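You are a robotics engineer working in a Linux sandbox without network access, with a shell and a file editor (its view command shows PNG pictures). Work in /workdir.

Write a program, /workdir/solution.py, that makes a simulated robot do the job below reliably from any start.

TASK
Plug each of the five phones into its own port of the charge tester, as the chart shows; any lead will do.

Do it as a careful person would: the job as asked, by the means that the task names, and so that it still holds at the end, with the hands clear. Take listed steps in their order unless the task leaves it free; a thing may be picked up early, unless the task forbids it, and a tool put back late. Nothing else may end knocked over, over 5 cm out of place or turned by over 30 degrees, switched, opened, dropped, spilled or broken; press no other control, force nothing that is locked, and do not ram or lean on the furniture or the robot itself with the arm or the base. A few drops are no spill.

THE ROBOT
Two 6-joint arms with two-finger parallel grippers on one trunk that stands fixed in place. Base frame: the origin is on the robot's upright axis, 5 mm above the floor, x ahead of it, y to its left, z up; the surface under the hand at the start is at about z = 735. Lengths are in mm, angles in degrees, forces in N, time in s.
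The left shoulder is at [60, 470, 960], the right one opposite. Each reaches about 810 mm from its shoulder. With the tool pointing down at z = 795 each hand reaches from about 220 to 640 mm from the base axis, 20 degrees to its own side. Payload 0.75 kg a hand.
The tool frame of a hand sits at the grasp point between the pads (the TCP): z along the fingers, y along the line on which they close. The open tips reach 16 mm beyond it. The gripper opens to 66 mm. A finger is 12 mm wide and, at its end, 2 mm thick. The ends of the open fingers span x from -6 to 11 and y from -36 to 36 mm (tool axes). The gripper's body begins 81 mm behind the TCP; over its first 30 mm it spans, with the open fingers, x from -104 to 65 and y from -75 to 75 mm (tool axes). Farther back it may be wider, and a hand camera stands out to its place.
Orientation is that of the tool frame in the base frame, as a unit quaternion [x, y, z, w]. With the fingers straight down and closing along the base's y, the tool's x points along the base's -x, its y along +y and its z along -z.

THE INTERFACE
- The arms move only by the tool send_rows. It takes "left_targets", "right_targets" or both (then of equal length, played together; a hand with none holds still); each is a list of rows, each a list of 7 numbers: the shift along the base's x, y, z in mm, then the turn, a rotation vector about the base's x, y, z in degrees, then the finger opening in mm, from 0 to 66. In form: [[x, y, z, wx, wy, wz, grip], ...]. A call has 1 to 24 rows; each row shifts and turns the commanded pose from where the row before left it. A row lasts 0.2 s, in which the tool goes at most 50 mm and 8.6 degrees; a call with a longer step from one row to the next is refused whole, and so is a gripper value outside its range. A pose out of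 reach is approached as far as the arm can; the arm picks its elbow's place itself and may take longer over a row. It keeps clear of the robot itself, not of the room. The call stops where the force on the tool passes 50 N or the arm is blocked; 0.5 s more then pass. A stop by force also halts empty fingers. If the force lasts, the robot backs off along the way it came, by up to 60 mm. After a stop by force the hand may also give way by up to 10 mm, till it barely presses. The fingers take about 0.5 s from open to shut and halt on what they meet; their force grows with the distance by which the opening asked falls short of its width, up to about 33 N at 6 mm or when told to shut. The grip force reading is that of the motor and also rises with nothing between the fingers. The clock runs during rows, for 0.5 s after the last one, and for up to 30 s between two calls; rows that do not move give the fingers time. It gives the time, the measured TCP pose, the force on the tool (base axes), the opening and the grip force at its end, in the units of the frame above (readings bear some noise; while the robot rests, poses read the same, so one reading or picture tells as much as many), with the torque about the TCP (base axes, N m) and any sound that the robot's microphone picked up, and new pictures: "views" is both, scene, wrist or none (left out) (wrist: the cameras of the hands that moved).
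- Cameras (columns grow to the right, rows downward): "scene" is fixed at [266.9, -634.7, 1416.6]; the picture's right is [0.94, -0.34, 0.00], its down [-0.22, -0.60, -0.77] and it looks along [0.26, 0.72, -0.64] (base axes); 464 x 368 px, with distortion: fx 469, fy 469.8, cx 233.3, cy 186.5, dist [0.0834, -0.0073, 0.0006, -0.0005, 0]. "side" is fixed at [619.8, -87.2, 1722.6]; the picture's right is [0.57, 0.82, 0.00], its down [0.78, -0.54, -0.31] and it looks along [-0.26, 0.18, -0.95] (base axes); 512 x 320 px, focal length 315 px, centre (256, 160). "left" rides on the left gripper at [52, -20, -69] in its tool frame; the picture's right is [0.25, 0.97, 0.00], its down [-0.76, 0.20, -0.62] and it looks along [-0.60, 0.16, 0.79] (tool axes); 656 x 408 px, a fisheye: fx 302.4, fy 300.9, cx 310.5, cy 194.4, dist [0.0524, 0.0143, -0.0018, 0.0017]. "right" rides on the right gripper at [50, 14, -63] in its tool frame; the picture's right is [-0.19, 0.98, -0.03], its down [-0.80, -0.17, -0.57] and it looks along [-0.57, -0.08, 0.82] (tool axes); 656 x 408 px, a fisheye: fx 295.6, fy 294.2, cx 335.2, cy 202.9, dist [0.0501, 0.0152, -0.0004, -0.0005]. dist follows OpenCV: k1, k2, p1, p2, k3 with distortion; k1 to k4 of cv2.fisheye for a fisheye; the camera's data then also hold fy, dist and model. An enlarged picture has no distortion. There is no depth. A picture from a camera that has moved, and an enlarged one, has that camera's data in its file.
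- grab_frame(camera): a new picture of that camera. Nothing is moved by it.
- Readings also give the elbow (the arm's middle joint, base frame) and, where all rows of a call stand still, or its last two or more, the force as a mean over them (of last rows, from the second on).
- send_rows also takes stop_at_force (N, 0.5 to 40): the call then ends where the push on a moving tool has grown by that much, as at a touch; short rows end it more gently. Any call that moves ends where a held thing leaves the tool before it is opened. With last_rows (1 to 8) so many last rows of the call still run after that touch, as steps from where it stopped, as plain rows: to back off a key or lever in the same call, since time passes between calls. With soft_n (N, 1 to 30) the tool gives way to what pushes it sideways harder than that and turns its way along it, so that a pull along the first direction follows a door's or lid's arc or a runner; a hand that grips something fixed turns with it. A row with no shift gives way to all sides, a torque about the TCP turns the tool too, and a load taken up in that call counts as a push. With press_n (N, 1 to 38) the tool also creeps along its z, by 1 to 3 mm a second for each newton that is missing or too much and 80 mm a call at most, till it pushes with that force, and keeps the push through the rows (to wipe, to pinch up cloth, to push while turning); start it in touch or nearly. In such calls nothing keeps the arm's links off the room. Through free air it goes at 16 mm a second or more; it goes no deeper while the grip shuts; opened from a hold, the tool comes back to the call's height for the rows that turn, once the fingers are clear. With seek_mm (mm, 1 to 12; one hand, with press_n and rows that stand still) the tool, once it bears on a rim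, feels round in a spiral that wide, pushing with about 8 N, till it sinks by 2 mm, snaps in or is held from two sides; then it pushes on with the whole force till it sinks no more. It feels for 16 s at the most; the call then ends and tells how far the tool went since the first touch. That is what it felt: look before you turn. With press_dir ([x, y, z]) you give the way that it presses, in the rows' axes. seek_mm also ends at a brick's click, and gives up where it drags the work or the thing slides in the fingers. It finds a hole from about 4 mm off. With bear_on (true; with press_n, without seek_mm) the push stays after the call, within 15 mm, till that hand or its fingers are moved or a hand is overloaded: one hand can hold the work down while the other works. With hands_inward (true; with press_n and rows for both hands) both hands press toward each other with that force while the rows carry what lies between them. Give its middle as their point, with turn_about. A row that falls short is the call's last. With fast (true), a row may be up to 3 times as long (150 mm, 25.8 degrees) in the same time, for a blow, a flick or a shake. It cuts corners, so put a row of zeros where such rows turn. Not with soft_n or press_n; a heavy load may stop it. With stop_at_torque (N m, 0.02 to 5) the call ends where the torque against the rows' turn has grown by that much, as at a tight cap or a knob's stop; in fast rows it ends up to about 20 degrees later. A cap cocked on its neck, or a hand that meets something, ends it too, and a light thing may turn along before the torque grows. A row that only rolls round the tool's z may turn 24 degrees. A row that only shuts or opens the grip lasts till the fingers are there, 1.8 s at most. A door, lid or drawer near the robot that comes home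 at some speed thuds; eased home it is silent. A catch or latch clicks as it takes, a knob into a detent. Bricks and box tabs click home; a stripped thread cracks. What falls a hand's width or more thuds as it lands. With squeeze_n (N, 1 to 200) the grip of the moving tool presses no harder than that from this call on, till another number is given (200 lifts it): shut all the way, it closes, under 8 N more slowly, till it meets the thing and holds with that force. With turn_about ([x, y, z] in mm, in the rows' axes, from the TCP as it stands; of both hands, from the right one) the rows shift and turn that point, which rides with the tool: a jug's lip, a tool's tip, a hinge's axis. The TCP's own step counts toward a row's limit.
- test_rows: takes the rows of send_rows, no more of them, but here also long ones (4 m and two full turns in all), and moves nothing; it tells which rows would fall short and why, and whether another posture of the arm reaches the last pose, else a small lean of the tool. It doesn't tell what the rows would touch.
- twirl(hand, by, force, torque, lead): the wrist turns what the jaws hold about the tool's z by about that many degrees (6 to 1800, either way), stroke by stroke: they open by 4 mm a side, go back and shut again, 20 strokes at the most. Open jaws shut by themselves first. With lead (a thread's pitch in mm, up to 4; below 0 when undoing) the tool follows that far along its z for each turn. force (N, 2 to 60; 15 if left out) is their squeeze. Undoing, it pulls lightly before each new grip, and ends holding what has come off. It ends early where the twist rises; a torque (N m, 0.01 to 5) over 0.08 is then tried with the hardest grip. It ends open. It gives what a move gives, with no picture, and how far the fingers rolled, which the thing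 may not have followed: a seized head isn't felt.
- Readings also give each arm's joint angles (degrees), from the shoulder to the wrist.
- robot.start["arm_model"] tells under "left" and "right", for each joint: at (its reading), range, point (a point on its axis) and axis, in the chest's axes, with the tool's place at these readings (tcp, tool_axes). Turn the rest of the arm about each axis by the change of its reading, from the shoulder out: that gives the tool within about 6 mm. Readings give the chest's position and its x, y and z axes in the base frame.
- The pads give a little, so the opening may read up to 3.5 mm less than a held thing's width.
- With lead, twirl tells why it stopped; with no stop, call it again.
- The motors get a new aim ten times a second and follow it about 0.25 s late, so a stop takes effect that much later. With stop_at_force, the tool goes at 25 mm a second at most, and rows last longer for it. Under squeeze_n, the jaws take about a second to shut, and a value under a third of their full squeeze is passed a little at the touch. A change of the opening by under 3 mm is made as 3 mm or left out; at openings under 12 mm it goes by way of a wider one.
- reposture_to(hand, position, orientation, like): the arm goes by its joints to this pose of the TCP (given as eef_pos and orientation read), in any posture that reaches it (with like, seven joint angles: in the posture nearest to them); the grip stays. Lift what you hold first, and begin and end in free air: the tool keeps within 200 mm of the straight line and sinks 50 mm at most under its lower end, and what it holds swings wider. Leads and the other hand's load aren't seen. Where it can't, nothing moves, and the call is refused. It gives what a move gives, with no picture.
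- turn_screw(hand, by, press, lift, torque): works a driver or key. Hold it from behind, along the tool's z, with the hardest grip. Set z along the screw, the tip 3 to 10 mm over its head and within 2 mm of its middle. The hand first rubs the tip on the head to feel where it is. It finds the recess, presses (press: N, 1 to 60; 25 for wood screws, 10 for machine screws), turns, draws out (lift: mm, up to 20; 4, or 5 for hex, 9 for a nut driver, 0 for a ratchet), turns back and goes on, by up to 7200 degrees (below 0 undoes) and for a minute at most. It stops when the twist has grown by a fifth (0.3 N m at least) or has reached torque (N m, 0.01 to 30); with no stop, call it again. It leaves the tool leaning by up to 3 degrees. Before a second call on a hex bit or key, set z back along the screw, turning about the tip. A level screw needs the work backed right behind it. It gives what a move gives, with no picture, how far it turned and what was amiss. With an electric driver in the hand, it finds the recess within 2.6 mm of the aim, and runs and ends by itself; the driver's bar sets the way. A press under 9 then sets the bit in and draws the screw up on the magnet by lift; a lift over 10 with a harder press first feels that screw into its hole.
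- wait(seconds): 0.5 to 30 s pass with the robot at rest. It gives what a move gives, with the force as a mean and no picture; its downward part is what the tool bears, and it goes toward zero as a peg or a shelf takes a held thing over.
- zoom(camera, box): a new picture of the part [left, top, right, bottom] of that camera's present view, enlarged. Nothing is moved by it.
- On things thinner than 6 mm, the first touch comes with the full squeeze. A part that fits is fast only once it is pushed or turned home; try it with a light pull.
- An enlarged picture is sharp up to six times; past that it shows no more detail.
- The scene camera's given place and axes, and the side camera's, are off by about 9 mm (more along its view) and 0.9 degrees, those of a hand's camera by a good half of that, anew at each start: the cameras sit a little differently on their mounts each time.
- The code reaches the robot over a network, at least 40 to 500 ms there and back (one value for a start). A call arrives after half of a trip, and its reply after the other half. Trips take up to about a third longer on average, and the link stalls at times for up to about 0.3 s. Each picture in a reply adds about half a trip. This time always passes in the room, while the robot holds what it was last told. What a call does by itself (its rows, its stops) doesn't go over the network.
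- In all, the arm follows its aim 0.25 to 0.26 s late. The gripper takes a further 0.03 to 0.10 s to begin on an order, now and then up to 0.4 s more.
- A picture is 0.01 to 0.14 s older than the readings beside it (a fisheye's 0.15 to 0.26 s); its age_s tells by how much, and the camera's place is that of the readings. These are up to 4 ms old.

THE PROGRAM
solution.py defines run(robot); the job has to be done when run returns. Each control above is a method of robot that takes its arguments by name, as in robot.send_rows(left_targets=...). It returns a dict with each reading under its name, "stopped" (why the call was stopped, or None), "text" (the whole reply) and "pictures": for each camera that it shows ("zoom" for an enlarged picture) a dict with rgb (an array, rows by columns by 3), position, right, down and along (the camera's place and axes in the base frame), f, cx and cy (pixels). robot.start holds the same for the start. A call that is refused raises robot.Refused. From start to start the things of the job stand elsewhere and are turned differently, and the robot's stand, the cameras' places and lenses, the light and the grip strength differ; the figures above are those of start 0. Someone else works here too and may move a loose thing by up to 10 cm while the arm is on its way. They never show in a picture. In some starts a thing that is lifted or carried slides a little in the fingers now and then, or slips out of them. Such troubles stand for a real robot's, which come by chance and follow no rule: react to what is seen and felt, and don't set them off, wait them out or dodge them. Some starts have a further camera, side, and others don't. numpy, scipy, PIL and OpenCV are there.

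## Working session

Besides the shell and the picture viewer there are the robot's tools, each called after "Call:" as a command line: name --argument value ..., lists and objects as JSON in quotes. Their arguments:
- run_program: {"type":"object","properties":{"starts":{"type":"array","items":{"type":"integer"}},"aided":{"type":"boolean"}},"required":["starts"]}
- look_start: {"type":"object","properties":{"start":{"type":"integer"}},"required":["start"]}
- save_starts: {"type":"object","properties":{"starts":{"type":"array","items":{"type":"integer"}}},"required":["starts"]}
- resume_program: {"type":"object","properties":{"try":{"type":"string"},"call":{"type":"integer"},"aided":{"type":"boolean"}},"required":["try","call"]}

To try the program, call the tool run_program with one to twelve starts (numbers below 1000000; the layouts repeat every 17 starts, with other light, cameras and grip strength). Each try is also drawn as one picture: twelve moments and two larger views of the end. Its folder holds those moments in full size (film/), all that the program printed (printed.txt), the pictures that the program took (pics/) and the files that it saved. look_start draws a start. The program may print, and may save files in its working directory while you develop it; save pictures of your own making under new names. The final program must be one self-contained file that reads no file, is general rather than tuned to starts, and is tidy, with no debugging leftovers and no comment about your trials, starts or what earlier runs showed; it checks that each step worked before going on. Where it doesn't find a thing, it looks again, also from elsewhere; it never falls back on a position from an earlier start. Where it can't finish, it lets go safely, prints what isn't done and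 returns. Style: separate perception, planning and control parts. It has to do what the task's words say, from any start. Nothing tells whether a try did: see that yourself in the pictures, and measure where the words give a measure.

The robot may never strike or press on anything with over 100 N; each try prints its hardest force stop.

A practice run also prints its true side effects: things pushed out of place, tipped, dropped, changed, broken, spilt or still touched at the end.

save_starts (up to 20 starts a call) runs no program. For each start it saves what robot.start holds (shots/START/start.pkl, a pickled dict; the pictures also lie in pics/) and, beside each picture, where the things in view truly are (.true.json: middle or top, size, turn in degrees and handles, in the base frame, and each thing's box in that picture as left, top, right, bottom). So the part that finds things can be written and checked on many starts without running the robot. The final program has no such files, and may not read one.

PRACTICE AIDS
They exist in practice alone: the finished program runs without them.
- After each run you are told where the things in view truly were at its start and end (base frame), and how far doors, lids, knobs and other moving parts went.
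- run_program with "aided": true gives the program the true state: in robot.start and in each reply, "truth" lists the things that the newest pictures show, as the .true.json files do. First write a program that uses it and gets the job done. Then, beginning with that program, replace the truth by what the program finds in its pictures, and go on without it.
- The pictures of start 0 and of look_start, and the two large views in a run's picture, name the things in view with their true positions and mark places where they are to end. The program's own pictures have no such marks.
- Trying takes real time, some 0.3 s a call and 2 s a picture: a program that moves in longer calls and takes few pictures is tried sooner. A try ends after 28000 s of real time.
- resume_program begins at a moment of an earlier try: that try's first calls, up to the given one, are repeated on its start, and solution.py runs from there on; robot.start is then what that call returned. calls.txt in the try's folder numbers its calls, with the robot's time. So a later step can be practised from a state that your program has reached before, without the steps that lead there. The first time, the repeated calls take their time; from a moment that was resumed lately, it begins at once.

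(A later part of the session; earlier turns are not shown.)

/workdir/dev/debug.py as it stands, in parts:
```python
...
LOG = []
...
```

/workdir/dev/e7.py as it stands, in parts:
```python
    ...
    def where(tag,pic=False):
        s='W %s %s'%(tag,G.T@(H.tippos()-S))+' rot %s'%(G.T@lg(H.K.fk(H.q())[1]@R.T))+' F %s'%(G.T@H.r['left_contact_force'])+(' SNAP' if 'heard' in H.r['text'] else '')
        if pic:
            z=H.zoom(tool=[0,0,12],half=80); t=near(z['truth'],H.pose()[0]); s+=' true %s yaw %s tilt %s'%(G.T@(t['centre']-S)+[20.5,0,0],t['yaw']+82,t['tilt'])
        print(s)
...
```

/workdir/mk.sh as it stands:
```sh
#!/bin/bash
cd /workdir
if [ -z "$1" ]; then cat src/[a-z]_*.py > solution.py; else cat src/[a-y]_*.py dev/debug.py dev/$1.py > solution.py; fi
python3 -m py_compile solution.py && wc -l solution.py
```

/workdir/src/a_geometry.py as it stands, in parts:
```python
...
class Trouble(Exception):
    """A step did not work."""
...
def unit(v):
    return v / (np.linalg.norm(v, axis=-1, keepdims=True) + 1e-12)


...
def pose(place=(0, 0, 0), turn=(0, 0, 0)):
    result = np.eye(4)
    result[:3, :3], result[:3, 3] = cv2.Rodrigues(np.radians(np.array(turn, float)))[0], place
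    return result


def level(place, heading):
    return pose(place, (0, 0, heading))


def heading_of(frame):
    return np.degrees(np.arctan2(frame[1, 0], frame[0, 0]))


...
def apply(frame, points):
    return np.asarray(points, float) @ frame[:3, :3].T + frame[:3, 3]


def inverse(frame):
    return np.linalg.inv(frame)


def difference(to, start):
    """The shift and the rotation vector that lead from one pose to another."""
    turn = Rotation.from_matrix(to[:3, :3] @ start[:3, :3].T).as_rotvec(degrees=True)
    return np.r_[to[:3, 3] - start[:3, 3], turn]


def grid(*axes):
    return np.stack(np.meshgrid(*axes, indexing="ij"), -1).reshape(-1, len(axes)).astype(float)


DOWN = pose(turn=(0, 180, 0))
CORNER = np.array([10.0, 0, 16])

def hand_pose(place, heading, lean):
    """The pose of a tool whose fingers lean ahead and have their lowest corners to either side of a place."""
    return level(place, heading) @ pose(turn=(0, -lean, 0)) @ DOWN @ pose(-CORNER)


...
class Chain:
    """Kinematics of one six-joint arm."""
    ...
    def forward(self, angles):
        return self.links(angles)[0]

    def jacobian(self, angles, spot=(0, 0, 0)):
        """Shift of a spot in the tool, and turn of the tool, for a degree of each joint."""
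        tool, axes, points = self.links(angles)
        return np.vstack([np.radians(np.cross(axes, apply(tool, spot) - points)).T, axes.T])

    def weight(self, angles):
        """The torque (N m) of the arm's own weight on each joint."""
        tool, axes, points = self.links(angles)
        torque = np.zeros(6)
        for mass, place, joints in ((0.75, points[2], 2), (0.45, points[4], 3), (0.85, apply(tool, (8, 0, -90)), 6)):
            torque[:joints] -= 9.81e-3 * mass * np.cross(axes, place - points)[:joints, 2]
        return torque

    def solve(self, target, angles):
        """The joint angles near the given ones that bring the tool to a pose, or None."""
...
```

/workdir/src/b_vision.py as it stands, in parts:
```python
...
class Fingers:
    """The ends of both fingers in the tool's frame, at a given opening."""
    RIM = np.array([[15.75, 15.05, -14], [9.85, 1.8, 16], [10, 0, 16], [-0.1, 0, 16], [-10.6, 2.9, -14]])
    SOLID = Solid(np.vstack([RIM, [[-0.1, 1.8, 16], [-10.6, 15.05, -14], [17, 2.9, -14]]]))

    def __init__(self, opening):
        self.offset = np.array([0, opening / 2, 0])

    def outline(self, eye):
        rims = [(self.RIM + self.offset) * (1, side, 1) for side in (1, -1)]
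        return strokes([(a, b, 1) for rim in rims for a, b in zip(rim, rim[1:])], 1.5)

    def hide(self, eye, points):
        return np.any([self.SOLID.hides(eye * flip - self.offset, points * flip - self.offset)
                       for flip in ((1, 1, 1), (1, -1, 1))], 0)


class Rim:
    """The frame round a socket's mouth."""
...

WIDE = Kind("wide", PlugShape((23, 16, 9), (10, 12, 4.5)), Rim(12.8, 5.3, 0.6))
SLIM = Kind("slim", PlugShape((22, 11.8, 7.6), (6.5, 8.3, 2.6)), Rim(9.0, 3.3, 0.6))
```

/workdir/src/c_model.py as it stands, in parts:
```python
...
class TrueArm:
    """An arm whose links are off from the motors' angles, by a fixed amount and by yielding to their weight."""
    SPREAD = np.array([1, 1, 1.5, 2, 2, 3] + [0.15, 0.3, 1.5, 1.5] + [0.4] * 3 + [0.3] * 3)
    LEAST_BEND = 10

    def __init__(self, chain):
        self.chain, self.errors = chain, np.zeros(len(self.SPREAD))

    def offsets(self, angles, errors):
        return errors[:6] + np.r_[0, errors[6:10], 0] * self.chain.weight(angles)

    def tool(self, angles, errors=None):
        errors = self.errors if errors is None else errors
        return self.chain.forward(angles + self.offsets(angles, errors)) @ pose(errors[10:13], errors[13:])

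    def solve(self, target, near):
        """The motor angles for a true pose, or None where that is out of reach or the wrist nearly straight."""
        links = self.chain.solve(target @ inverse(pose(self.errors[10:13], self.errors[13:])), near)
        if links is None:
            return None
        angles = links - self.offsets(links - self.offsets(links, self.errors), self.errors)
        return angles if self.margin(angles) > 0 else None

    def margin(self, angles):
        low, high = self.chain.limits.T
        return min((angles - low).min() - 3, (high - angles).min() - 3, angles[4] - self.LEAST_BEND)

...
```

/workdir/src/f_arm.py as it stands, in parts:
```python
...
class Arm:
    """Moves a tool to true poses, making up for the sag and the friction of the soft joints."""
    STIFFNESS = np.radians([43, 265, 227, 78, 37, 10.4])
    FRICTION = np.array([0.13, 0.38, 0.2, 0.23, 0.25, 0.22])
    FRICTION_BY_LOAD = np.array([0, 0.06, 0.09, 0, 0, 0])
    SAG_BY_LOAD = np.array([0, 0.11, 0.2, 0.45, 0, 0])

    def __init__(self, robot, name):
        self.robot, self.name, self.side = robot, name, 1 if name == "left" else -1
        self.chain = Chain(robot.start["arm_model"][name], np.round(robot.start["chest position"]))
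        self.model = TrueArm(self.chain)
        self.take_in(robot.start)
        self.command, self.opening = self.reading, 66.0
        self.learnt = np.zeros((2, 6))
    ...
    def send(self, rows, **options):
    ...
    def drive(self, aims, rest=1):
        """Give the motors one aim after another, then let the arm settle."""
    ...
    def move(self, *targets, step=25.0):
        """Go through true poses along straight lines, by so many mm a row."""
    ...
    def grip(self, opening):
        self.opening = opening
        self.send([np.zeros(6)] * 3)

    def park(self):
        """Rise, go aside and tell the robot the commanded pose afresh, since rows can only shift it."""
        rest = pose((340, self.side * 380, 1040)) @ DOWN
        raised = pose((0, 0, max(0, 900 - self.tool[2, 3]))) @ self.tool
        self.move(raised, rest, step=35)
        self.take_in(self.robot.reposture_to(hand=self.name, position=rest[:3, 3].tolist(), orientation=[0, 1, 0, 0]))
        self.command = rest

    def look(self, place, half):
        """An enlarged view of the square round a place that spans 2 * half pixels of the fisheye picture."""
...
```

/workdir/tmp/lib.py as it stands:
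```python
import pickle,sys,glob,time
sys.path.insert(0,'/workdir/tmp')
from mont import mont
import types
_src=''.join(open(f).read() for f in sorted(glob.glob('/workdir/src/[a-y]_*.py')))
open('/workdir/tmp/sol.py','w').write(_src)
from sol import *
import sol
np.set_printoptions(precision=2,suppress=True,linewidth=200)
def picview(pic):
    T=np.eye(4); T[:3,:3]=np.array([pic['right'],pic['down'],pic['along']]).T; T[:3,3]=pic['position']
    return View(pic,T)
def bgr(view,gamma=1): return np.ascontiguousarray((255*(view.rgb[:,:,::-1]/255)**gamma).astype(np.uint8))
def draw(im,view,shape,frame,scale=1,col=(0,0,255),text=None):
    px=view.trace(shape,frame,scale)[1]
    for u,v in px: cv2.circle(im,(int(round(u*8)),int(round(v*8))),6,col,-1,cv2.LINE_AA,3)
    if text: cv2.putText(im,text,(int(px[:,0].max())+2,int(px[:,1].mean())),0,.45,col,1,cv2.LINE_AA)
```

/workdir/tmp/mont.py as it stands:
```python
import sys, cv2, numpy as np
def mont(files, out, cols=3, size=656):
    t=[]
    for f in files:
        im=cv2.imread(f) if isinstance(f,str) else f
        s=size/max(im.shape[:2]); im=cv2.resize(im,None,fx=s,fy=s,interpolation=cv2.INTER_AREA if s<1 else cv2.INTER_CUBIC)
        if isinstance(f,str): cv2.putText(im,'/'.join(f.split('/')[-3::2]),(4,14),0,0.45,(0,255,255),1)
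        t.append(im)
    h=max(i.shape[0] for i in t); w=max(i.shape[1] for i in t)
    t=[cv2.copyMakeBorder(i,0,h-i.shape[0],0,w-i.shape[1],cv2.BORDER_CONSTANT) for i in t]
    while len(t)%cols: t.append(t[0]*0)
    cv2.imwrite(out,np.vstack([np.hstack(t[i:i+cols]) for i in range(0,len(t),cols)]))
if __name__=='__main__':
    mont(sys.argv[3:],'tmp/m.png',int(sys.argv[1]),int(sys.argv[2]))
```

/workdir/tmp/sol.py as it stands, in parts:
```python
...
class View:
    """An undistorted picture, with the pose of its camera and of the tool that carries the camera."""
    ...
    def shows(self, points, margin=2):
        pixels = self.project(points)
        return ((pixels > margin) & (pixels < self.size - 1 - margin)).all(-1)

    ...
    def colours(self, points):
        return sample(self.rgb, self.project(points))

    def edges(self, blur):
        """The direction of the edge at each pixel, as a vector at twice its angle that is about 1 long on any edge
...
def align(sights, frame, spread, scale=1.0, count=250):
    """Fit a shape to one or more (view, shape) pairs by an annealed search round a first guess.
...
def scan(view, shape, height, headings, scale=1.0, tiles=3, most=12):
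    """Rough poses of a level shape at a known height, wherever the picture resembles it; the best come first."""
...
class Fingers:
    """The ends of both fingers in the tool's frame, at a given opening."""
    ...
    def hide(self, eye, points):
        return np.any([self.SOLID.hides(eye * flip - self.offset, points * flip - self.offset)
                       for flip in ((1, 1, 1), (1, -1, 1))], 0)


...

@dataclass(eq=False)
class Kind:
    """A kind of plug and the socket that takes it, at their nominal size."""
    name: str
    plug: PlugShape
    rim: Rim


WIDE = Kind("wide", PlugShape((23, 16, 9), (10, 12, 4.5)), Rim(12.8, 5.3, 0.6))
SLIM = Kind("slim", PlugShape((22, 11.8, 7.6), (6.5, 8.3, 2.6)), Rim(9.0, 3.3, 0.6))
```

```bash
cd /workdir && python3 - <<'E'
s=open('src/c_model.py').read()
s=s.replace('''    def offsets(self, angles, errors):
        return errors[:6] + np.r_[0, errors[6:10], 0] * self.chain.weight(angles)

    def tool(self, angles, errors=None):
        errors = self.errors if errors is None else errors
        return self.chain.forward(angles + self.offsets(angles, errors)) @ pose(errors[10:13], errors[13:])
''','''    def effects(self, angles):
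        """The turn of each link for a unit of each error of the joints."""
        return np.c_[np.eye(6), np.diag(self.chain.weight(angles))[:, 1:5]]

    def offsets(self, angles):
        return self.effects(angles) @ self.errors[:-6]

    @property
    def fingers(self):
        return pose(self.errors[-6:-3], self.errors[-3:])

    def tool(self, angles):
        return self.chain.forward(angles + self.offsets(angles)) @ self.fingers

    def sensitivity(self, angles, spot):
        """The shift of a spot in the tool's frame for a unit of each error."""
        links = angles + self.offsets(angles)
        axes = self.chain.forward(links)[:3, :3]
        return np.c_[self.chain.jacobian(links, spot)[:3] @ self.effects(angles), axes,
                     axes @ np.radians(np.cross(np.eye(3), spot)).T]
''')
s=s.replace("target @ inverse(pose(self.errors[10:13], self.errors[13:]))","target @ inverse(self.fingers)").replace("links - self.offsets(links - self.offsets(links, self.errors), self.errors)","links - self.offsets(links - self.offsets(links))")
s+='''@dataclass(eq=False)
class Socket:
    kind: Kind
    name: str
    frame: np.ndarray = None


class Rig:
    """The row of ports and phones. Every sighting of a socket refines the row and the models of both arms."""
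    PORT_PITCH = 31.5

    def __init__(self, models, first, last):
        self.models, self.sightings = models, []
        self.ports = [Socket(WIDE, f"port {number}") for number in range(1, 6)]
        self.phones = []
        heading = np.degrees(np.arctan2(last[0] - first[0], first[1] - last[1]))
        self.guess = np.r_[(first + last) / 2, heading, self.PORT_PITCH, 0, 0]
        self.spread = np.array([100, 100, 15, 30, 3, 8, 4.0])
        self.values = self.guess.copy()
        self.lay_out()

    @property
    def sockets(self):
        return self.ports + self.phones

    @property
    def frame(self):
        return level(self.values[:3], self.values[3])

    def places(self, values):
        """The values are the middle port's place, the row's heading, the ports' pitch, how far the phones lie
        behind and above the ports, and each phone's own offset."""
        ports = np.outer(2 - np.arange(5), (0, values[4], 0))
        phones = values[7:].reshape(-1, 3) + (values[5], 0, values[6])
        return apply(level(values[:3], values[3]), np.vstack([ports, phones]))

    def lay_out(self):
        for socket, place in zip(self.sockets, self.places(self.values)):
            socket.frame = level(place, self.values[3])

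    def add_phone(self, across):
        self.phones.append(Socket(SLIM, "phone"))
        self.guess, self.values = np.r_[self.guess, 0, across, 0], np.r_[self.values, 0, across, 0]
        self.spread = np.r_[self.spread, 1, 30, 0.2]
        self.lay_out()
        return self.phones[-1]

    def note(self, arm, view, socket, place):
        """Keep the line of sight to a socket, in the frame of the tool."""
        eye, spot = apply(inverse(view.tool), [view.eye, place])
        across = np.linalg.svd([spot - eye])[2][1:]
        self.sightings.append((arm.model, arm.angles, socket, eye, across / (0.15 + 0.001 * np.linalg.norm(spot - eye))))

    def adjust(self):
        size = len(TrueArm.SPREAD)
        spread = np.r_[np.tile(TrueArm.SPREAD, len(self.models)), self.spread]
        for _ in range(3):
            places = self.places(self.values)
            rates = np.array([self.places(self.values + step) - places for step in 0.01 * np.eye(len(self.values))]) / 0.01
            rows = [np.diag(1 / spread)]
            misses = [np.concatenate([model.errors for model in self.models] + [self.values - self.guess]) / spread]
            for model, angles, socket, eye, across in self.sightings:
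                index, first, tool = self.sockets.index(socket), size * self.models.index(model), model.tool(angles)
                spot = apply(inverse(tool), places[index])
                row = np.zeros((3, len(spread)))
                row[:, first:first + size] = -model.sensitivity(angles, spot)
                row[:, -len(self.values):] = rates[:, index].T
                miss = across @ (spot - eye)
                trust = (1 + miss @ miss / 4) ** -0.25
                rows.append(trust * across @ tool[:3, :3].T @ row)
                misses.append(trust * miss)
            step = -np.linalg.lstsq(np.vstack(rows), np.concatenate(misses), rcond=None)[0]
            for model, part in zip(self.models, step[:-len(self.values)].reshape(-1, size)):
                model.errors = model.errors + part
            self.values = self.values + step[-len(self.values):]
        self.lay_out()


'''
open('src/c_model.py','w').write(s)
E
cat >> tmp/lib.py <<'E'
def load(run):
    st,log=pickle.load(open(glob.glob('/workdir/runs/%s/log.pkl'%run)[0],'rb')); return st,log
def logview(l,model=None):
    v=View(dict(rgb=cv2.imdecode(l['png'],1),f=l['f'],cx=l['c'][0],cy=l['c'][1]),l['camera'],l['tool'])
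    if model is not None:
        v.tool=model.tool(l['q']); v.camera=v.tool@inverse(l['tool'])@l['camera']
    return v
E
cat > tmp/t5.py <<'E'
from lib import *
NS=types.SimpleNamespace
for run in ('009_start0','009_start20','009_start26'):
    st,log=load(run)
    M={h:TrueArm(Chain(st['arm_model'][h],np.array([0,0,960.]))) for h in ('left','right')}
    rig=None; V={h:[l for l in log if l['kind']=='view' and l['h']==h] for h in M}
    for h in M:
        fits=[]
        for l in V[h][2:5]:
            v=logview(l,M[h]); fits+=[(align([(v,WIDE.rim)],f,[1,1,0,0,0,7,.07],count=80),v) for f in scan(v,WIDE.rim,778,[-15,0,15],tiles=5,most=10)]
        fits=[f for f in fits if f[0].quality>.45]
        P=np.array([f.place for f,v in fits]); best=(1e9,)
        for p,q in itertools.permutations(P,2):
            if 105<np.linalg.norm(p-q)<150 and p[1]-q[1]>90:
                row=np.linspace(p,q,5); D=np.linalg.norm(row[:,None]-P,axis=2); e=D.min(1).sum()
                if e<best[0]: best=(e,row,D.argmin(1))
        rig=rig or Rig(list(M.values()),best[1][0],best[1][4])
        for s,i in zip(rig.ports,best[2]): rig.note(NS(model=M[h],angles=l['q']),fits[i][1],s,P[i])
        rig.adjust()
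    for y in (-218,-137,137,218,298): rig.add_phone(y)
    scales=[]
    for h in M:
        for l in sorted(V[h][5:],key=lambda l:round(abs(apply(inverse(rig.frame),l['place'])[1]),-1)):
            v=logview(l,M[h]); out=[]
            for s in rig.sockets:
                c=apply(s.frame,grid((0,),(-8,8),(-4,4)))
                if not v.shows(c).all() or Fingers(l['width']).hide(apply(inverse(v.tool),v.eye),apply(inverse(v.tool),c)).any(): continue
                new=not any(x[2] is s for x in rig.sightings)
                f=align([(v,s.kind.rim)],s.frame,[0,6 if new else 3,3,1,0,0,.05],count=400)
                out.append('%s %.2f %s'%(s.name,f.quality,apply(inverse(s.frame),f.place)[1:].round(1)))
                if f.quality>.45: rig.note(NS(model=M[h],angles=l['q']),v,s,f.place); scales.append((s.kind.name,f.scale))
            rig.adjust()
            if run.endswith('20') and h=='left': print(h,out)
    print(run,rig.values,len(rig.sightings),[np.median([s for k,s in scales if k==n]) for n in ('wide','slim')])
    for h in M: print(h,M[h].errors)
    R=np.array([unit(a)@(apply(inverse(m.tool(q)),s.frame[:3,3])-e) for m,q,s,e,a in rig.sightings]); print('rms',np.sqrt((R**2).mean()),np.percentile(np.linalg.norm(R,axis=1),[50,90,100]))
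    pickle.dump(rig,open('tmp/rig_%s.pkl'%run,'wb'))
E
time python3 tmp/t5.py
```

```text
009_start0 [ 505.93    7.96  775.86    7.92   31.79    3.83   -1.91    0.13 -216.88    0.12    0.26 -136.39    0.01    0.12  138.61   -0.05   -0.04  219.01   -0.05   -0.41  299.4    -0.02] 85 [np.float64(1.0393893560906695), np.float64(1.0219253781097515)]
left [-0.48 -0.3   0.21 -0.04 -0.08  0.94  0.03  0.05 -0.12 -0.19 -0.32 -0.04 -0.15 -0.13 -0.09 -0.01]
right [-0.38  0.13  0.11  1.96 -0.6   1.39 -0.02 -0.08 -0.2  -0.65 -0.27  0.02  0.38 -0.06 -0.09  0.01]
rms 0.19276158181408695 [0.19 0.44 0.6 ]
left ['port 1 0.59 [ 3.1 -2.8]', 'port 2 0.60 [ 3.  -3.1]', 'port 3 0.61 [ 3.1 -3.4]', 'port 4 0.62 [ 3.5 -3.6]']
left ['port 1 0.70 [ 0.2 -4.9]', 'port 2 0.70 [ 0. -5.]', 'port 3 0.68 [-0.3 -5.1]']
left ['port 2 0.73 [-1.7  0.4]', 'port 3 0.73 [-1.5  0.5]']
left ['port 2 0.73 [-0.5  0.6]', 'port 3 0.73 [-0.4  0.6]']
left ['port 3 0.72 [0.1 0.3]', 'port 4 0.70 [0.3 0.3]', 'port 5 0.69 [0.5 0.3]']
left ['port 4 0.75 [-0.3 -0.4]']
left ['port 1 0.60 [-0.1 -0. ]', 'phone 0.57 [1.3 6.6]', 'phone 0.61 [-5.6  6.6]']
left ['phone 0.55 [ 2.  -3.1]']
left ['phone 0.56 [-1.1 -0.1]', 'phone 0.63 [-1.4  0.1]']
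left ['phone 0.64 [0.1 0.1]']
left ['phone 0.61 [-0.1  0.2]']
left ['phone 0.58 [-0.  -0.1]', 'phone 0.62 [-0.4 -0.2]', 'phone 0.54 [ 0.6 -0.2]']
left ['phone 0.65 [-0.4  0.1]', 'phone 0.59 [-0.5  0.6]']
left ['phone 0.73 [ 0.1 -0.3]']
left ['phone 0.72 [-0.2  0.3]']
left ['phone 0.62 [-0.2  0.2]', 'phone 0.57 [-0.3  0.1]']
left ['phone 0.62 [-0.3  0.3]']
left ['phone 0.72 [0.3 0. ]']
left ['phone 0.72 [-0.5  0.5]']
009_start20 [ 504.48    8.37  780.8    -0.24   34.03   10.1    -5.45    0.08 -215.99   -0.01   -0.01 -136.94    0.01   -0.04  140.07   -0.03   -0.03  219.16   -0.03    0.16  298.23    0.05] 79 [np.float64(1.1050554011020273), np.float64(0.9775144723617006)]
left [-0.7  -0.26 -0.16  2.55  0.21 -4.09 -0.    0.07 -0.19 -0.61 -0.5  -0.02  0.13  0.04 -0.38  0.04]
right [ 0.25 -0.05 -0.18 -1.54  1.3   1.41 -0.    0.   -0.04 -0.39 -0.37 -0.04  0.18  0.   -0.17  0.01]
rms 0.11369616045634504 [0.12 0.26 0.39]
009_start26 [ 526.08  -64.63  779.79   -4.48   30.74    2.06   -0.42   -0.21 -216.91   -0.     -0.02 -136.48   -0.08   -0.    138.68   -0.05    0.06  218.87    0.05    0.21  299.27    0.09] 72 [np.float64(1.0069760146554285), np.float64(1.0095437609436426)]
left [-0.09  0.14 -0.49 -0.06 -0.15 -5.52 -0.01  0.03  0.1  -0.64 -0.24  0.07  0.2   0.11 -0.06  0.06]
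right [-1.23 -0.2  -0.08  3.23 -0.24 -0.7   0.01 -0.01  0.04 -0.44 -0.5  -0.08  0.02 -0.02 -0.28 -0.01]
rms 0.1280452431027992 [0.15 0.27 0.39]
real	0m25.240s
user	0m24.841s
sys	0m0.438s
```

```bash
cd /workdir && cat > tmp/t6.py <<'E'
from lib import *
np.set_printoptions(precision=2)
TrueArm.SPREAD=np.array([1, 1, 1.5, 2, 2, 3] + [0.15, 0.3, 3, 3] + [3] * 3 + [0.5] * 3)
D=[]
for run in ('009_start0','009_start20','009_start26'):
    rig=pickle.load(open('tmp/rig_%s.pkl'%run,'rb')); rig.adjust(); rig.adjust()
    R=np.array([unit(a)@(apply(inverse(m.tool(q)),s.frame[:3,3])-e) for m,q,s,e,a in rig.sightings])
    print(rig.values[:7],'rms',np.sqrt((R**2).mean()).round(3)); [print('  ',m.errors) for m in rig.models]
    st,log=load(run)
    prof={'wide':[],'slim':[]}
    for h,m in zip(('left','right'),rig.models):
        for l in [l for l in log if l['kind']=='view' and l['h']==h][5:]:
            v=logview(l,m)
            for s in rig.sockets:
                c=apply(s.frame,grid((0,),(-9,9),(-5,5)))
                if np.linalg.norm(v.eye-c[0])>140 or not v.shows(c).all() or Fingers(l['width']).hide(apply(inverse(v.tool),v.eye),apply(inverse(v.tool),c)).any(): continue
                f=align([(v,s.kind.rim)],s.frame,[0,1,1,1,0,0,.05]); sc=rig.values[4]/32 if s.kind.name=='wide' else 1
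                g=grid((0,),np.arange(-9,9.01,.05),np.arange(-5,5.01,.05))*sc
                prof[s.kind.name].append(v.colours(apply(f.frame,g).reshape(361,201,3)).mean(2))
        S=[l for l in log if l['kind']=='send' and l['h']==h]
        for a,b in zip(S[1:],S[2:]): D.append((run+h,b['q'],b['q']-a['q'],b['aim']-b['q'],m.chain.weight(b['q'])))
    for k,p in prof.items():
        im=np.mean(p,0); 
        for nm,pr in (('w',im[:,85:115].mean(1)),('h',im[130:230].mean(0))):
            g=np.abs(np.gradient(pr)); pk=[i for i in range(1,len(g)-1) if g[i]==g[max(0,i-6):i+7].max() and g[i]>.25*g.max()]; print('  ',k,nm,(np.array(pk)-len(g)//2)*.05)
names=np.array([d[0] for d in D]); Q,dQ,LAG,TAU=(np.array([d[i] for d in D]) for i in (1,2,3,4))
np.set_printoptions(precision=3)
for j in range(6):
    sg=np.sign(LAG[:,j]+Arm.SAG_BY_LOAD[j]*TAU[:,j]); ok=(np.abs(dQ[:,j])>2)&(sg==np.sign(dQ[:,j]))
    X=np.c_[sg,sg*np.abs(TAU[:,j]),TAU[:,j],np.ones(len(sg))]; b=np.linalg.lstsq(X[ok],LAG[ok,j],rcond=1e-2)[0]; r=LAG[:,j]-X@b
    print(j,b,r[ok].std().round(3),'band',np.array([(r*sg)[ok&(names==n)].mean() for n in np.unique(names)]),'off',np.array([(r)[ok&(names==n)].mean() for n in np.unique(names)]))
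E
python3 tmp/t6.py
```

```text
[506.61   8.76 776.37   7.93  31.78   3.63  -1.79] rms 0.173
   [-0.5  -0.13  0.32  0.02 -0.05  1.03  0.03  0.   -0.25  0.16 -2.05  0.07 -1.43 -0.16  0.01 -0.03]
   [-0.39 -0.27  0.31  1.98 -0.77  1.31 -0.01 -0.09 -0.08 -0.3  -0.75  0.37  1.8   0.02 -0.08  0.04]
   wide w [-7.3  -6.65  6.6   7.35]
   wide h [-3.5  -2.85  2.85  3.5 ]
   slim w [-5.05 -4.6   4.55  5.05]
   slim h [-4.4  -2.3  -1.75  1.7   2.3   4.15]
[505.59   7.38 780.89  -0.34  33.99  10.1   -5.49] rms 0.074
   [-0.73 -0.2  -0.11  2.63  0.15 -4.11  0.    0.03 -0.16 -0.14 -2.08 -0.96  0.2  -0.1  -0.3   0.11]
   [ 0.21 -0.14  0.03 -1.47  1.12  1.48  0.01 -0.01 -0.05  0.18 -2.05 -0.56  0.3   0.07 -0.16  0.04]
   wide w [-7.3  -6.65  6.6   7.3 ]
   wide h [-3.45 -2.85  2.85  3.45]
   slim w [-5.   -4.5   4.45  4.95]
   slim h [-4.3 -2.3 -1.7  1.7  2.3  4.1]
[526.65 -65.22 780.96  -4.49  30.74   2.09  -0.48] rms 0.101
   [-0.05 -0.01 -0.4  -0.02 -0.22 -5.48 -0.01  0.02  0.13 -0.2  -1.38  0.08  0.52  0.07 -0.07  0.15]
   [-1.21 -0.1  -0.12  3.28 -0.32 -0.63  0.   -0.   -0.24 -0.11 -2.01 -0.92 -0.84  0.02 -0.19 -0.02]
   wide w [-7.3  -6.65  6.6   7.35]
   wide h [-3.45 -2.85  2.85  3.5 ]
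   slim w [-4.5  4.5]
   slim h [-4.3  -2.55 -1.7   1.7   2.55]
0 [ 0.136  0.     0.    -0.035] 0.081 band [-0.011 -0.015  0.02  -0.002 -0.015  0.019] off [ 0.009 -0.028 -0.018  0.006  0.034 -0.012]
1 [ 0.2    0.081 -0.128 -0.126] 0.149 band [ 0.022 -0.009 -0.002  0.025  0.024 -0.05 ] off [-0.067  0.006  0.056  0.065 -0.052 -0.02 ]
2 [ 0.5   -0.007 -0.251  0.344] 0.199 band [ 0.053 -0.06  -0.033  0.029 -0.007  0.003] off [-0.032  0.004 -0.027 -0.063  0.091  0.047]
3 [ 0.547 -0.996 -0.192 -0.18 ] 0.218 band [ 0.112 -0.023 -0.06   0.05  -0.115  0.027] off [-0.07   0.036 -0.097  0.115 -0.003  0.018]
4 [ 0.253  0.046 -0.132  0.03 ] 0.172 band [-0.007 -0.069  0.016  0.032 -0.039  0.056] off [ 0.009 -0.047  0.052  0.002 -0.098  0.073]
5 [ 0.301  0.     0.    -0.026] 0.264 band [ 0.062 -0.059 -0.006  0.103 -0.129  0.042] off [ 0.066 -0.034 -0.038 -0.086  0.083 -0.009]
```

```bash
cd /workdir && python3 - <<'E'
import re
def sub(f,a,b):
    s=open(f).read(); assert a in s,a; open(f,'w').write(s.replace(a,b))
sub('src/a_geometry.py','CORNER = np.array([10.0, 0, 16])','CORNER = np.array([8.0, 0, 16])')
sub('src/b_vision.py','[[15.75, 15.05, -14], [9.85, 1.8, 16], [10, 0, 16], [-0.1, 0, 16], [-10.6, 2.9, -14]]','[[13.75, 15.05, -14], [7.85, 1.8, 16], [8, 0, 16], [-2.1, 0, 16], [-12.6, 2.9, -14]]')
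sub('src/b_vision.py','[[-0.1, 1.8, 16], [-10.6, 15.05, -14], [17, 2.9, -14]]','[[-2.1, 1.8, 16], [-12.6, 15.05, -14], [14, 2.9, -14]]')
sub('src/b_vision.py','Rim(12.8, 5.3, 0.6)','Rim(13.25, 5.7, 0.65)')
sub('src/b_vision.py','Rim(9.0, 3.3, 0.6)','Rim(9.1, 3.45, 0.55)')
sub('src/c_model.py','[1, 1, 1.5, 2, 2, 3] + [0.15, 0.3, 1.5, 1.5] + [0.4] * 3 + [0.3] * 3','[0.8, 0.6, 0.8, 2.5, 1.2, 3.5] + [0.06, 0.12, 0.8, 0.8] + [0.7] * 3 + [0.3] * 3')
sub('src/c_model.py','PORT_PITCH = 31.5','PORT_PITCH, PORT_HEIGHT = 32, 42')
sub('src/f_arm.py','''[0.13, 0.38, 0.2, 0.23, 0.25, 0.22]''','[0.135, 0.2, 0.48, 0.3, 0.26, 0.28]')
sub('src/f_arm.py','[0, 0.06, 0.09, 0, 0, 0]','[0, 0.08, 0, 0, 0, 0]')
sub('src/f_arm.py','[0, 0.11, 0.2, 0.45, 0, 0]','[0, 0.145, 0.15, 0.8, 0.3, 0]')
E
cat > tmp/sub.py <<'E'
def sub(f,a,b,n=1):
    f='/workdir/'+f; s=open(f).read(); assert s.count(a)>=1,('missing',a); assert n==0 or s.count(a)==n,('count',s.count(a),a); open(f,'w').write(s.replace(a,b))
E
cat > dev/e9.py <<'E'
def body(robot):
    a=Arm(robot,'left'); b=Arm(robot,'right'); b.park(); a.park()
    T=hand_pose((480,60,850),8,35); G=level((0,0,0),8)
    def at(x): return pose(G[:3,0]*x)@T
    a.move(at(-30))
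    for step in (8,3,1):
        for i in range(4):
            a.move(at(-20)); a.learnt*=0; a.move(at(0),step=step); a.learnt*=0
            print('step',step,difference(a.tool,T),a.aim-a.angles)
    for i in range(3):
        a.send([np.zeros(6)]*5); print('rest',difference(a.tool,T),a.aim-a.angles)
    a.move(at(-30)); a.learnt*=0; a.move(at(-14),step=3)
    for x in range(-13,1):
        q=a.model.solve(at(x),a.angles)-a.model.solve(at(x-1),a.angles); a.drive([a.aim+q]); print('mm',difference(a.tool,at(x)),a.aim-a.angles)
    a.drive([a.aim-2]); q0=a.angles
    for i in range(24):
        a.drive([a.aim-.05]); print('j',a.angles-q0,SPY.last['left_contact_force'])
E
./mk.sh e9
```

```text
712 solution.py
```

Call:
run_program --starts '[0]' --aided true

```text
start 0: the program ran to its end; ended at 109 s after 76 calls; force stops 0; side effects: none; picture: runs/010_start0/film.png
truly, at the start (base frame, mm): white charging lead middle [319.0, 278.0, 737.0]; wide lead plug middle [456.0, 302.0, 739.0], turned -94.0 degrees; slim lead plug middle [438.0, 236.0, 739.0], turned -87.0 degrees; blue charging lead middle [314.0, 186.0, 737.0]; wide lead plug middle [450.0, 151.0, 739.0], turned -108.0 degrees; slim lead plug middle [419.0, 131.0, 739.0], turned -105.0 degrees; black charging lead middle [287.0, 105.0, 737.0]; wide lead plug middle [417.0, 48.0, 739.0], turned -138.0 degrees; slim lead plug middle [363.0, 27.0, 739.0], turned -78.0 degrees; teal charging lead middle [319.0, -62.0, 737.0]; wide lead plug middle [411.0, 17.0, 739.0], turned -76.0 degrees; slim lead plug middle [461.0, -53.0, 739.0], turned -90.0 degrees; purple charging lead middle [324.0, -180.0, 737.0]; wide lead plug middle [453.0, -175.0, 739.0], turned -100.0 degrees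; slim lead plug middle [453.0, -193.0, 739.0], turned -86.0 degrees; cased phone middle [550.0, 232.0, 775.0], turned -82.0 degrees
truly, at the end (base frame, mm): white charging lead middle [319.0, 278.0, 737.0]; wide lead plug middle [456.0, 302.0, 739.0], turned -94.0 degrees; slim lead plug middle [438.0, 236.0, 739.0], turned -87.0 degrees; blue charging lead middle [314.0, 186.0, 737.0]; wide lead plug middle [450.0, 151.0, 739.0], turned -108.0 degrees; slim lead plug middle [419.0, 131.0, 739.0], turned -105.0 degrees; black charging lead middle [287.0, 105.0, 737.0]; wide lead plug middle [417.0, 48.0, 739.0], turned -138.0 degrees; slim lead plug middle [363.0, 27.0, 739.0], turned -78.0 degrees; teal charging lead middle [319.0, -62.0, 737.0]; wide lead plug middle [411.0, 17.0, 739.0], turned -76.0 degrees; slim lead plug middle [461.0, -53.0, 739.0], turned -90.0 degrees; purple charging lead middle [324.0, -180.0, 737.0]; wide lead plug middle [453.0, -175.0, 739.0], turned -100.0 degrees; slim lead plug middle [453.0, -193.0, 739.0], turned -86.0 degrees; cased phone middle [560.0, 152.0, 775.0], turned -82.0 degrees
```

```bash
cd /workdir && head -56 runs/010_start0/printed.txt | cut -c1-150
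```

```text
step 8 [ 0.59  0.79  0.08  0.11 -0.06 -0.26] [-0.04 -0.25 -1.28  0.11  0.46 -0.06]
step 8 [ 0.21  1.01 -0.14  0.05  0.05  0.07] [-0.06 -0.3  -1.18 -0.03  0.24 -0.26]
step 8 [ 0.15 -0.03  0.28  0.22 -0.28 -0.07] [-0.23 -0.4  -1.05  0.4   0.16 -0.45]
step 8 [ 1.24 -2.11  1.14 -0.26 -0.27 -0.15] [-0.16 -0.54 -0.58  0.09 -0.16 -0.26]
step 3 [ 0.26 -0.88  1.41  0.    0.12 -0.06] [-0.13 -0.43 -0.59 -0.3  -0.07  0.14]
step 3 [-0.76 -0.43  0.93  0.29  0.01 -0.12] [-0.27 -0.37 -0.85  0.01 -0.15 -0.04]
step 3 [-1.24  0.76  0.83 -0.04 -0.31 -0.03] [-0.27  0.06 -1.8   0.48  0.55 -0.85]
step 3 [-0.44 -0.72  1.19  0.23 -0.1   0.05] [-0.29 -0.45 -0.69  0.1  -0.24 -0.26]
step 1 [-1.49  0.18  0.33 -0.01 -0.1  -0.09] [-0.27 -0.08 -1.56  0.2   0.43 -0.56]
step 1 [-1.08 -1.31  0.04 -0.05  0.03 -0.12] [-0.29 -0.39 -0.98 -0.08 -0.31 -0.27]
step 1 [-1.96 -0.28 -0.51  0.29  0.13  0.09] [-0.36 -0.42 -1.01 -0.02 -0.18 -0.37]
step 1 [-1.95 -0.34 -0.25  0.47  0.05 -0.32] [-0.37 -0.34 -1.16  0.11 -0.02 -0.04]
rest [-1.94 -0.34 -0.16  0.46  0.05 -0.32] [-0.37 -0.33 -1.16  0.11 -0.03 -0.04]
rest [-1.94 -0.34 -0.16  0.46  0.05 -0.32] [-0.37 -0.33 -1.16  0.11 -0.03 -0.04]
rest [-1.94 -0.34 -0.16  0.46  0.05 -0.32] [-0.37 -0.33 -1.16  0.11 -0.03 -0.04]
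mm [-3.15  0.9   0.44  0.38 -0.32 -0.16] [-0.51  0.09 -1.94  0.68  0.26 -0.87]
mm [-2.91  1.81  0.55  0.4  -0.32 -0.07] [-0.44  0.18 -2.1   0.71  0.28 -0.93]
mm [-2.36  1.79  0.17  0.39 -0.34 -0.14] [-0.38  0.12 -2.06  0.73  0.38 -0.86]
mm [-2.67  1.97 -0.77  0.4  -0.16 -0.08] [-0.36  0.06 -2.06  0.56  0.37 -0.81]
mm [-2.02  1.18 -0.94  0.2  -0.09 -0.02] [-0.3  -0.09 -1.78  0.35  0.4  -0.74]
mm [-1.79  0.45 -0.13  0.26 -0.08 -0.1 ] [-0.33 -0.17 -1.47  0.27  0.2  -0.5 ]
mm [-1.92  0.13 -0.68  0.27 -0.09 -0.11] [-0.36 -0.25 -1.43  0.3   0.21 -0.55]
mm [-2.91 -0.01 -0.68  0.27 -0.09 -0.11] [-0.46 -0.16 -1.6   0.35  0.22 -0.69]
mm [-2.49  0.66 -0.18  0.25 -0.07 -0.07] [-0.37 -0.07 -1.66  0.3   0.23 -0.62]
mm [-2.47 -0.05 -0.55  0.27 -0.1  -0.16] [-0.42 -0.19 -1.53  0.33  0.23 -0.59]
mm [-2.13  0.88 -0.83  0.33 -0.08 -0.06] [-0.34 -0.16 -1.63  0.36  0.23 -0.62]
mm [-2.25  0.19 -0.14  0.24 -0.1  -0.12] [-0.38 -0.14 -1.54  0.3   0.23 -0.57]
mm [-1.88  0.6  -0.23  0.29 -0.12 -0.14] [-0.33 -0.13 -1.58  0.35  0.26 -0.52]
mm [-1.93  1.06 -0.74  0.32 -0.06 -0.08] [-0.31 -0.14 -1.65  0.33  0.26 -0.55]
j [ 0.   -0.1  -0.21 -0.02 -0.   -0.3 ] [0.5, -1.4, -3.5]
j [-0.01 -0.11 -0.22 -0.02 -0.01 -0.31] [1.5, -0.8, -3.7]
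j [ 0.   -0.3  -0.23 -0.12 -0.01 -0.2 ] [2.0, -4.4, -2.0]
j [-0.02 -0.29 -0.51 -0.1   0.02 -0.29] [-1.1, -0.3, -4.4]
j [-0.06 -0.32 -0.5  -0.21 -0.06 -0.21] [1.3, -1.2, -3.3]
j [-0.06 -0.29 -0.71 -0.21 -0.1  -0.21] [0.3, -0.3, -3.4]
j [-0.19 -0.5  -0.79 -0.32 -0.27 -0.31] [4.9, -6.9, -2.8]
j [-0.2  -0.49 -0.8  -0.32 -0.28 -0.31] [1.5, -2.9, -3.7]
j [-0.36 -0.5  -0.79 -0.3  -0.29 -0.5 ] [0.9, -0.8, -3.5]
j [-0.47 -0.8  -0.78 -0.42 -0.89 -0.53] [4.4, -6.0, -2.7]
j [-0.46 -0.79 -0.77 -0.5  -0.89 -0.51] [3.0, -3.7, -3.3]
j [-0.49 -0.81 -0.8  -0.51 -0.69 -0.91] [-0.3, 0.1, -3.2]
j [-0.52 -0.9  -0.8  -0.59 -0.81 -0.72] [4.6, -5.1, -1.9]
j [-0.56 -0.9  -0.8  -0.6  -0.81 -0.72] [-0.3, -1.1, -4.1]
j [-0.62 -0.91 -0.9  -0.6  -0.79 -0.91] [0.2, -1.0, -4.7]
j [-0.65 -0.98 -0.9  -0.6  -0.81 -0.91] [1.5, -3.2, -3.5]
j [-0.71 -1.05 -0.98 -0.6  -0.8  -1.02] [1.1, -0.5, -4.2]
j [-0.77 -1.07 -1.08 -0.61 -0.77 -1.1 ] [1.7, -2.2, -3.5]
j [-0.79 -1.09 -1.21 -0.62 -0.79 -1.1 ] [0.3, -0.9, -5.1]
j [-0.84 -1.22 -1.42 -0.61 -0.9  -1.21] [4.0, -6.4, -3.1]
j [-0.83 -1.2  -1.41 -1.21 -0.89 -1.01] [4.3, -6.2, -2.6]
j [-0.83 -1.26 -1.39 -1.21 -0.91 -1.  ] [3.2, -4.6, -3.4]
j [-0.91 -1.48 -1.41 -1.31 -1.2  -0.9 ] [5.3, -7.4, -1.7]
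j [-0.99 -1.49 -1.39 -1.32 -1.19 -0.91] [0.2, -0.9, -2.9]
calls 76 real 48 cpu 1 sim 109
                                                                                                                                                      
```

```bash
cd /workdir
cat > src/d_find.py <<'E'
# ======================================================================================================================
# Perception: finding things
# ======================================================================================================================

TABLE_GUESS = 737
PHONE_SOCKET_HEIGHT = 39.5


class BehindFingers:
    """A shape, less what the fingers hide of it."""

    def __init__(self, shape, frame, view, opening):
        self.shape, self.to_tool, self.fingers = shape, inverse(view.tool) @ frame, Fingers(opening)

    def outline(self, eye):
        points, tangents, weights = self.shape.outline(eye)
        hidden = self.fingers.hide(apply(self.to_tool, eye), apply(self.to_tool, points))
        return points, tangents, weights * np.where(hidden, 0.01, 1)


def in_sight(view, points, opening):
    to_tool = inverse(view.tool)
    return view.shows(points) & ~Fingers(opening).hide(apply(to_tool, view.eye), apply(to_tool, points))


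def find_fingers(views, openings):
    """Where the fingers are seen, in the frame in which the tool is thought to be."""
    sights = [(view, Fingers(opening)) for view, opening in zip(views, openings)]
    for view in views:
        view.camera = inverse(view.tool) @ view.camera
    rough = align(sights, np.eye(4), [5, 5, 5, 0, 0, 0, 0], count=500)
    return align(sights, rough.frame, [0.5, 0.5, 0.5, 0.7, 0.7, 0.7, 0])


def find_rims(view, kind, height, headings):
    fits = [align([(view, kind.rim)], frame, [1, 1, 0, 0, 0, 7, 0.07], count=80)
            for frame in scan(view, kind.rim, height, headings, tiles=5, most=20)]
    return [fit for fit in fits if fit.quality > 0.42]


def find_ports(views):
    """Five evenly spaced rims in a row, from left to right, each as (view, place); None if there are none."""
    found = [(view, fit.place) for view in views
             for fit in find_rims(view, WIDE, TABLE_GUESS + Rig.PORT_HEIGHT, [-20, -7, 7, 20])]
    places = np.array([place for _, place in found])
    best, least = None, 7
    for first, last in itertools.permutations(places, 2):
        length = np.linalg.norm(first - last)
        if 3.2 < length / Rig.PORT_PITCH < 5 and first[1] - last[1] > 0.75 * length:
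            gaps = np.linalg.norm(np.linspace(first, last, 5)[:, None] - places, axis=2)
            if gaps.min(1).sum() < least:
                best, least = [found[index] for index in gaps.argmin(1)], gaps.min(1).sum()
    return best


def case_colour(view, frame):
    return np.median(view.colours(apply(frame, grid((0,), (-18, -14, -10, 10, 14, 18), (-2, 0, 2)))), 0)


def find_phones(view, rig):
    """The sockets of phones that lie in line with the ports, each as (place, colour of the case)."""
    found = []
    for fit in find_rims(view, SLIM, rig.table + PHONE_SOCKET_HEIGHT, [heading_of(rig.frame)]):
        behind, across, _ = apply(inverse(rig.frame), fit.place)
        case = case_colour(view, fit.frame)
        mouth = np.median(view.colours(apply(fit.frame, grid((0,), (-3, -1, 1, 3), (-0.7, 0, 0.7)))), 0)
        if abs(behind) < 22 and abs(across) > 100 and case.max() > 1.25 * mouth.max() + 8:
            found.append((fit.place, case))
    return found


def find_socket(view, socket, scale, opening, spread):
    """The fit of a socket near its expected place, or None where too little of it shows."""
    if in_sight(view, apply(socket.frame, socket.kind.rim.lines[0] * 1.2), opening).mean() < 0.7:
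        return None
    shape = BehindFingers(socket.kind.rim, socket.frame, view, opening)
    fit = align([(view, shape)], socket.frame, [0, spread, spread, 0.7, 0, 0, 0.02], scale, count=400)
    return fit if fit.quality > 0.47 else None


def chroma(colour):
    """Hue and saturation as a point in a plane."""
    hue, saturation, _ = cv2.cvtColor(np.float32([[colour]]), cv2.COLOR_RGB2HSV)[0, 0]
    return saturation * np.array([np.cos(np.radians(hue)), np.sin(np.radians(hue))])


def read_chart(view):
    """The colours of the chart's column of five swatches, from the top down; None if it doesn't show."""
    plain = (np.linalg.norm(view.edges(1), axis=2) < 0.25).astype(np.uint8)
    _, labels, stats, middles = cv2.connectedComponentsWithStats(plain, connectivity=4)
    patches = []
    for label in np.flatnonzero((stats[:, 4] > 150) & (stats[:, 4] < 9000)):
        sides = sorted(cv2.minAreaRect(np.argwhere(labels == label))[1])
        if stats[label, 4] > 0.78 * sides[0] * sides[1] and 1.4 * sides[0] < sides[1] < 4.5 * sides[0]:
            patches.append(label)
    down = -unit(view.camera[2, :2])
    best, least = None, 0.1
    for top, bottom in itertools.permutations(patches, 2):
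        span = middles[bottom] - middles[top]
        if unit(span) @ down > 0.8:
            gaps = np.linalg.norm(np.linspace(middles[top], middles[bottom], 5)[:, None] - middles[patches], axis=2)
            column = np.array(patches)[gaps.argmin(1)]
            unevenness = gaps.min(1).max() / np.linalg.norm(span)
            if unevenness < least and stats[column, 4].max() < 2.2 * stats[column, 4].min():
                colours = [np.median(view.rgb[labels == label], 0) for label in column]
                if min(np.linalg.norm(chroma(a) - chroma(b)) for a, b in itertools.combinations(colours, 2)) > 0.1:
                    best, least = colours, unevenness
    return best


def match_colours(swatches, cases):
    """For each swatch, the index of the phone of that colour."""
    costs = [[np.sum((chroma(swatch) - chroma(case)) ** 2) for case in cases] for swatch in swatches]
    return linear_sum_assignment(costs)[1]


E
cat > src/g_survey.py <<'E'
# ======================================================================================================================
# Control: looking round
# ======================================================================================================================

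def calibrate_camera(arm):
    """Find the camera's true place on the hand from how it sees the fingers."""
    for x, y in ((300, 120), (260, 200), (340, 60), (240, 100)):
        arm.move(hand_pose((x, arm.side * y, TABLE_GUESS + 120), 0, 0))
        views, openings = [], []
        for opening in (26, 60):
            arm.grip(opening)
            views.append(arm.look(apply(arm.tool, (2, 0, 10)), 80 + opening))
            openings.append(arm.width)
        fit = find_fingers(views, openings)
        if fit.quality > 0.4:
            arm.mount, arm.opening = inverse(fit.frame) @ arm.mount, 66
            return
    raise Trouble(f"the {arm.name} camera does not make out its fingers")


def face(arm, place, heading, back, up, lean):
    """Bring the hand before a place, or as near to that as the arm reaches."""
    for farther, turn in ((0, 0), (0, 15), (30, 15), (60, 30), (100, 40), (160, 50), (230, 55)):
        turned = heading - arm.side * turn
        target = hand_pose(apply(level(place, turned), (-back - farther, 0, up + 0.5 * farther + turn)), turned, lean)
        if arm.model.reaches(target):
            return arm.move(target)
    raise Trouble(f"the {arm.name} arm gets no view of {np.round(place)}")


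def sight_ports(arm):
    for x, y, heading in ((380, 50, 0), (380, 20, -25), (400, 200, 10), (450, 100, -10), (320, 80, 0)):
        arm.move(hand_pose((x, arm.side * y, TABLE_GUESS + 195), arm.side * heading, 33))
        ahead = level(arm.tool[:3, 3] * (1, 1, 0), arm.side * heading)
        ports = find_ports([arm.look(apply(ahead, (160, across, TABLE_GUESS + 40)), 110) for across in (-170, 0, 170)])
        if ports:
            return ports
    raise Trouble(f"the {arm.name} camera does not find the tester's ports")


def sight_sockets(arm, rig, place, spread):
    view = arm.look(place, 100)
    for socket in rig.sockets:
        fit = find_socket(view, socket, rig.scale(socket.kind), arm.width, spread)
        if fit:
            rig.note(arm, view, socket, fit.place)
    rig.adjust()


def sight_phones(arm, rig, colours, stance):
    for across in arm.side * np.array([140, 220, 300]):
        place = apply(rig.frame, (0, across, 0))
        face(arm, place, heading_of(rig.frame), *stance)
        view = arm.look(place, 110)
        for spot, colour in find_phones(view, rig):
            known = [phone for phone in rig.phones if np.linalg.norm(phone.frame[:3, 3] - spot) < 50]
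            if not known:
                phone = rig.add_phone(apply(inverse(rig.frame), spot)[1])
                colours[phone] = colour
                rig.note(arm, view, phone, spot)
        rig.adjust()


def survey(arms):
    """Find the ports and the phones with their colours, and calibrate both arms on them."""
    rig, colours = None, {}
    for arm in arms:
        calibrate_camera(arm)
        ports = sight_ports(arm)
        rig = rig or Rig([each.model for each in arms], ports[0][1], ports[-1][1])
        for socket, (view, place) in zip(rig.ports, ports):
            rig.note(arm, view, socket, place)
        rig.adjust()
        for turn, back, up, lean, spread in ((0, 110, 120, 25, 5), (-20, 90, 70, 35, 5), (10, 80, 70, 22, 4),
                                             (-30, 60, 35, 30, 3), (0, 50, 20, 35, 3)):
            place = apply(rig.frame, (0, arm.side * 16, 0))
            face(arm, place, heading_of(rig.frame) + arm.side * turn, back, up, lean)
            sight_sockets(arm, rig, place, spread)
        sight_phones(arm, rig, colours, (85, 85, 22))
        arm.park()
    for stance, arm in itertools.product(((70, 50, 30), (100, 110, 18)), arms):
        if len(rig.phones) < 5:
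            sight_phones(arm, rig, colours, stance)
            arm.park()
    if len(rig.phones) < 5:
        raise Trouble(f"only {len(rig.phones)} phones are to be seen")
    for arm in arms:
        for phone in [phone for phone in rig.phones if apply(inverse(rig.frame), phone.frame[:3, 3])[1] * arm.side > 0]:
            for turn, back, up, lean in ((-20, 60, 70, 12), (15, 45, 20, 30)):
                face(arm, phone.frame[:3, 3], heading_of(rig.frame) + arm.side * turn, back, up, lean)
                sight_sockets(arm, rig, phone.frame[:3, 3], 3)
        arm.park()
    return rig, colours


def sight_chart(arms, rig):
    for (across, height), arm in itertools.product(((60, 290), (180, 250), (-100, 330)), arms):
        place = apply(rig.frame, (220, across, 110))
        face(arm, place, heading_of(rig.frame), 290, height - 150, 55)
        swatches = read_chart(arm.look(place, 130))
        arm.park()
        if swatches:
            return swatches
    raise Trouble("the chart cannot be read")


def look_down(arm, place, height, half):
    """A view of the table round a place, from nearly straight above."""
    for back, turn in itertools.product((0.3, 0.45, 0.6), (0, 25, 50, -30)):
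        heading = -arm.side * turn
        target = hand_pose(apply(level(place, heading), (45 - back * height, 0, height - 80)), heading, 0)
        if arm.model.reaches(target):
            arm.move(target)
            return arm.look(place, half)
    raise Trouble(f"the {arm.name} arm gets no view of {np.round(place)}")


E
python3 - <<'E'
import sys; sys.path.insert(0,'/workdir/tmp')
from sub import sub
sub('src/c_model.py','''    def margin(self, angles):''','''    def reaches(self, target):
        return self.posture(target) is not None

    def posture(self, target):
        """The motor angles at which the arm arrives at a pose when it comes from above, or None."""
        path = self.path(self.chain.zero, [target], 150)
        return path and path[-1]

    def margin(self, angles):''')
sub('src/c_model.py','''    def places(self, values):''','''    @property
    def table(self):
        return self.values[2] - self.PORT_HEIGHT * self.scale(WIDE)

    def scale(self, kind):
        return self.values[4] / self.PORT_PITCH if kind is WIDE else 1.0

    def places(self, values):''')
sub('src/c_model.py','angles[4] - self.LEAST_BEND)','angles[4] - self.LEAST_BEND,\n                   angles[2] - self.LEAST_ELBOW)')
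sub('src/c_model.py','LEAST_BEND = 10','LEAST_BEND, LEAST_ELBOW = 10, 24')
E
cat > dev/e10.py <<'E'
def body(robot):
    arms=[Arm(robot,'left'),Arm(robot,'right')]
    for a in arms: a.park()
    rig,colours=survey(arms)
    R=np.array([unit(a)@(apply(inverse(m.tool(q)),s.frame[:3,3])-e) for m,q,s,e,a in rig.sightings])
    print('rig',rig.values,'table %.1f'%rig.table,'n',len(R),'rms %.2f max %.2f'%(np.sqrt((R**2).mean()),np.abs(R).max()),[sum(x[2] is s for x in rig.sightings) for s in rig.sockets]); [print('  ',a.model.errors) for a in arms]
    LOG.append(dict(kind='rig',values=rig.values,errors=[a.model.errors for a in arms],mounts=[a.mount for a in arms]))
    print('true table',np.median([t['foot_top_z'][0] for t in robot.start['truth'] if 'plug' in t['name']]))
    sw=sight_chart(arms,rig); m=match_colours(sw,[colours[p] for p in rig.phones])
    print('chart',[int(rig.values[8+3*i]) for i in m],np.array([chroma(s) for s in sw]).ravel(),np.array([chroma(colours[rig.phones[i]]) for i in m]).ravel())
    for a in arms:
        for y in np.arange(-280,361,160):
            p=apply(rig.frame,(-95,y,0)); p[2]=rig.table
            if p[1]*a.side>0: look_down(a,p,290,120)
        a.park()
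E
./mk.sh e10
```

```text
959 solution.py
```

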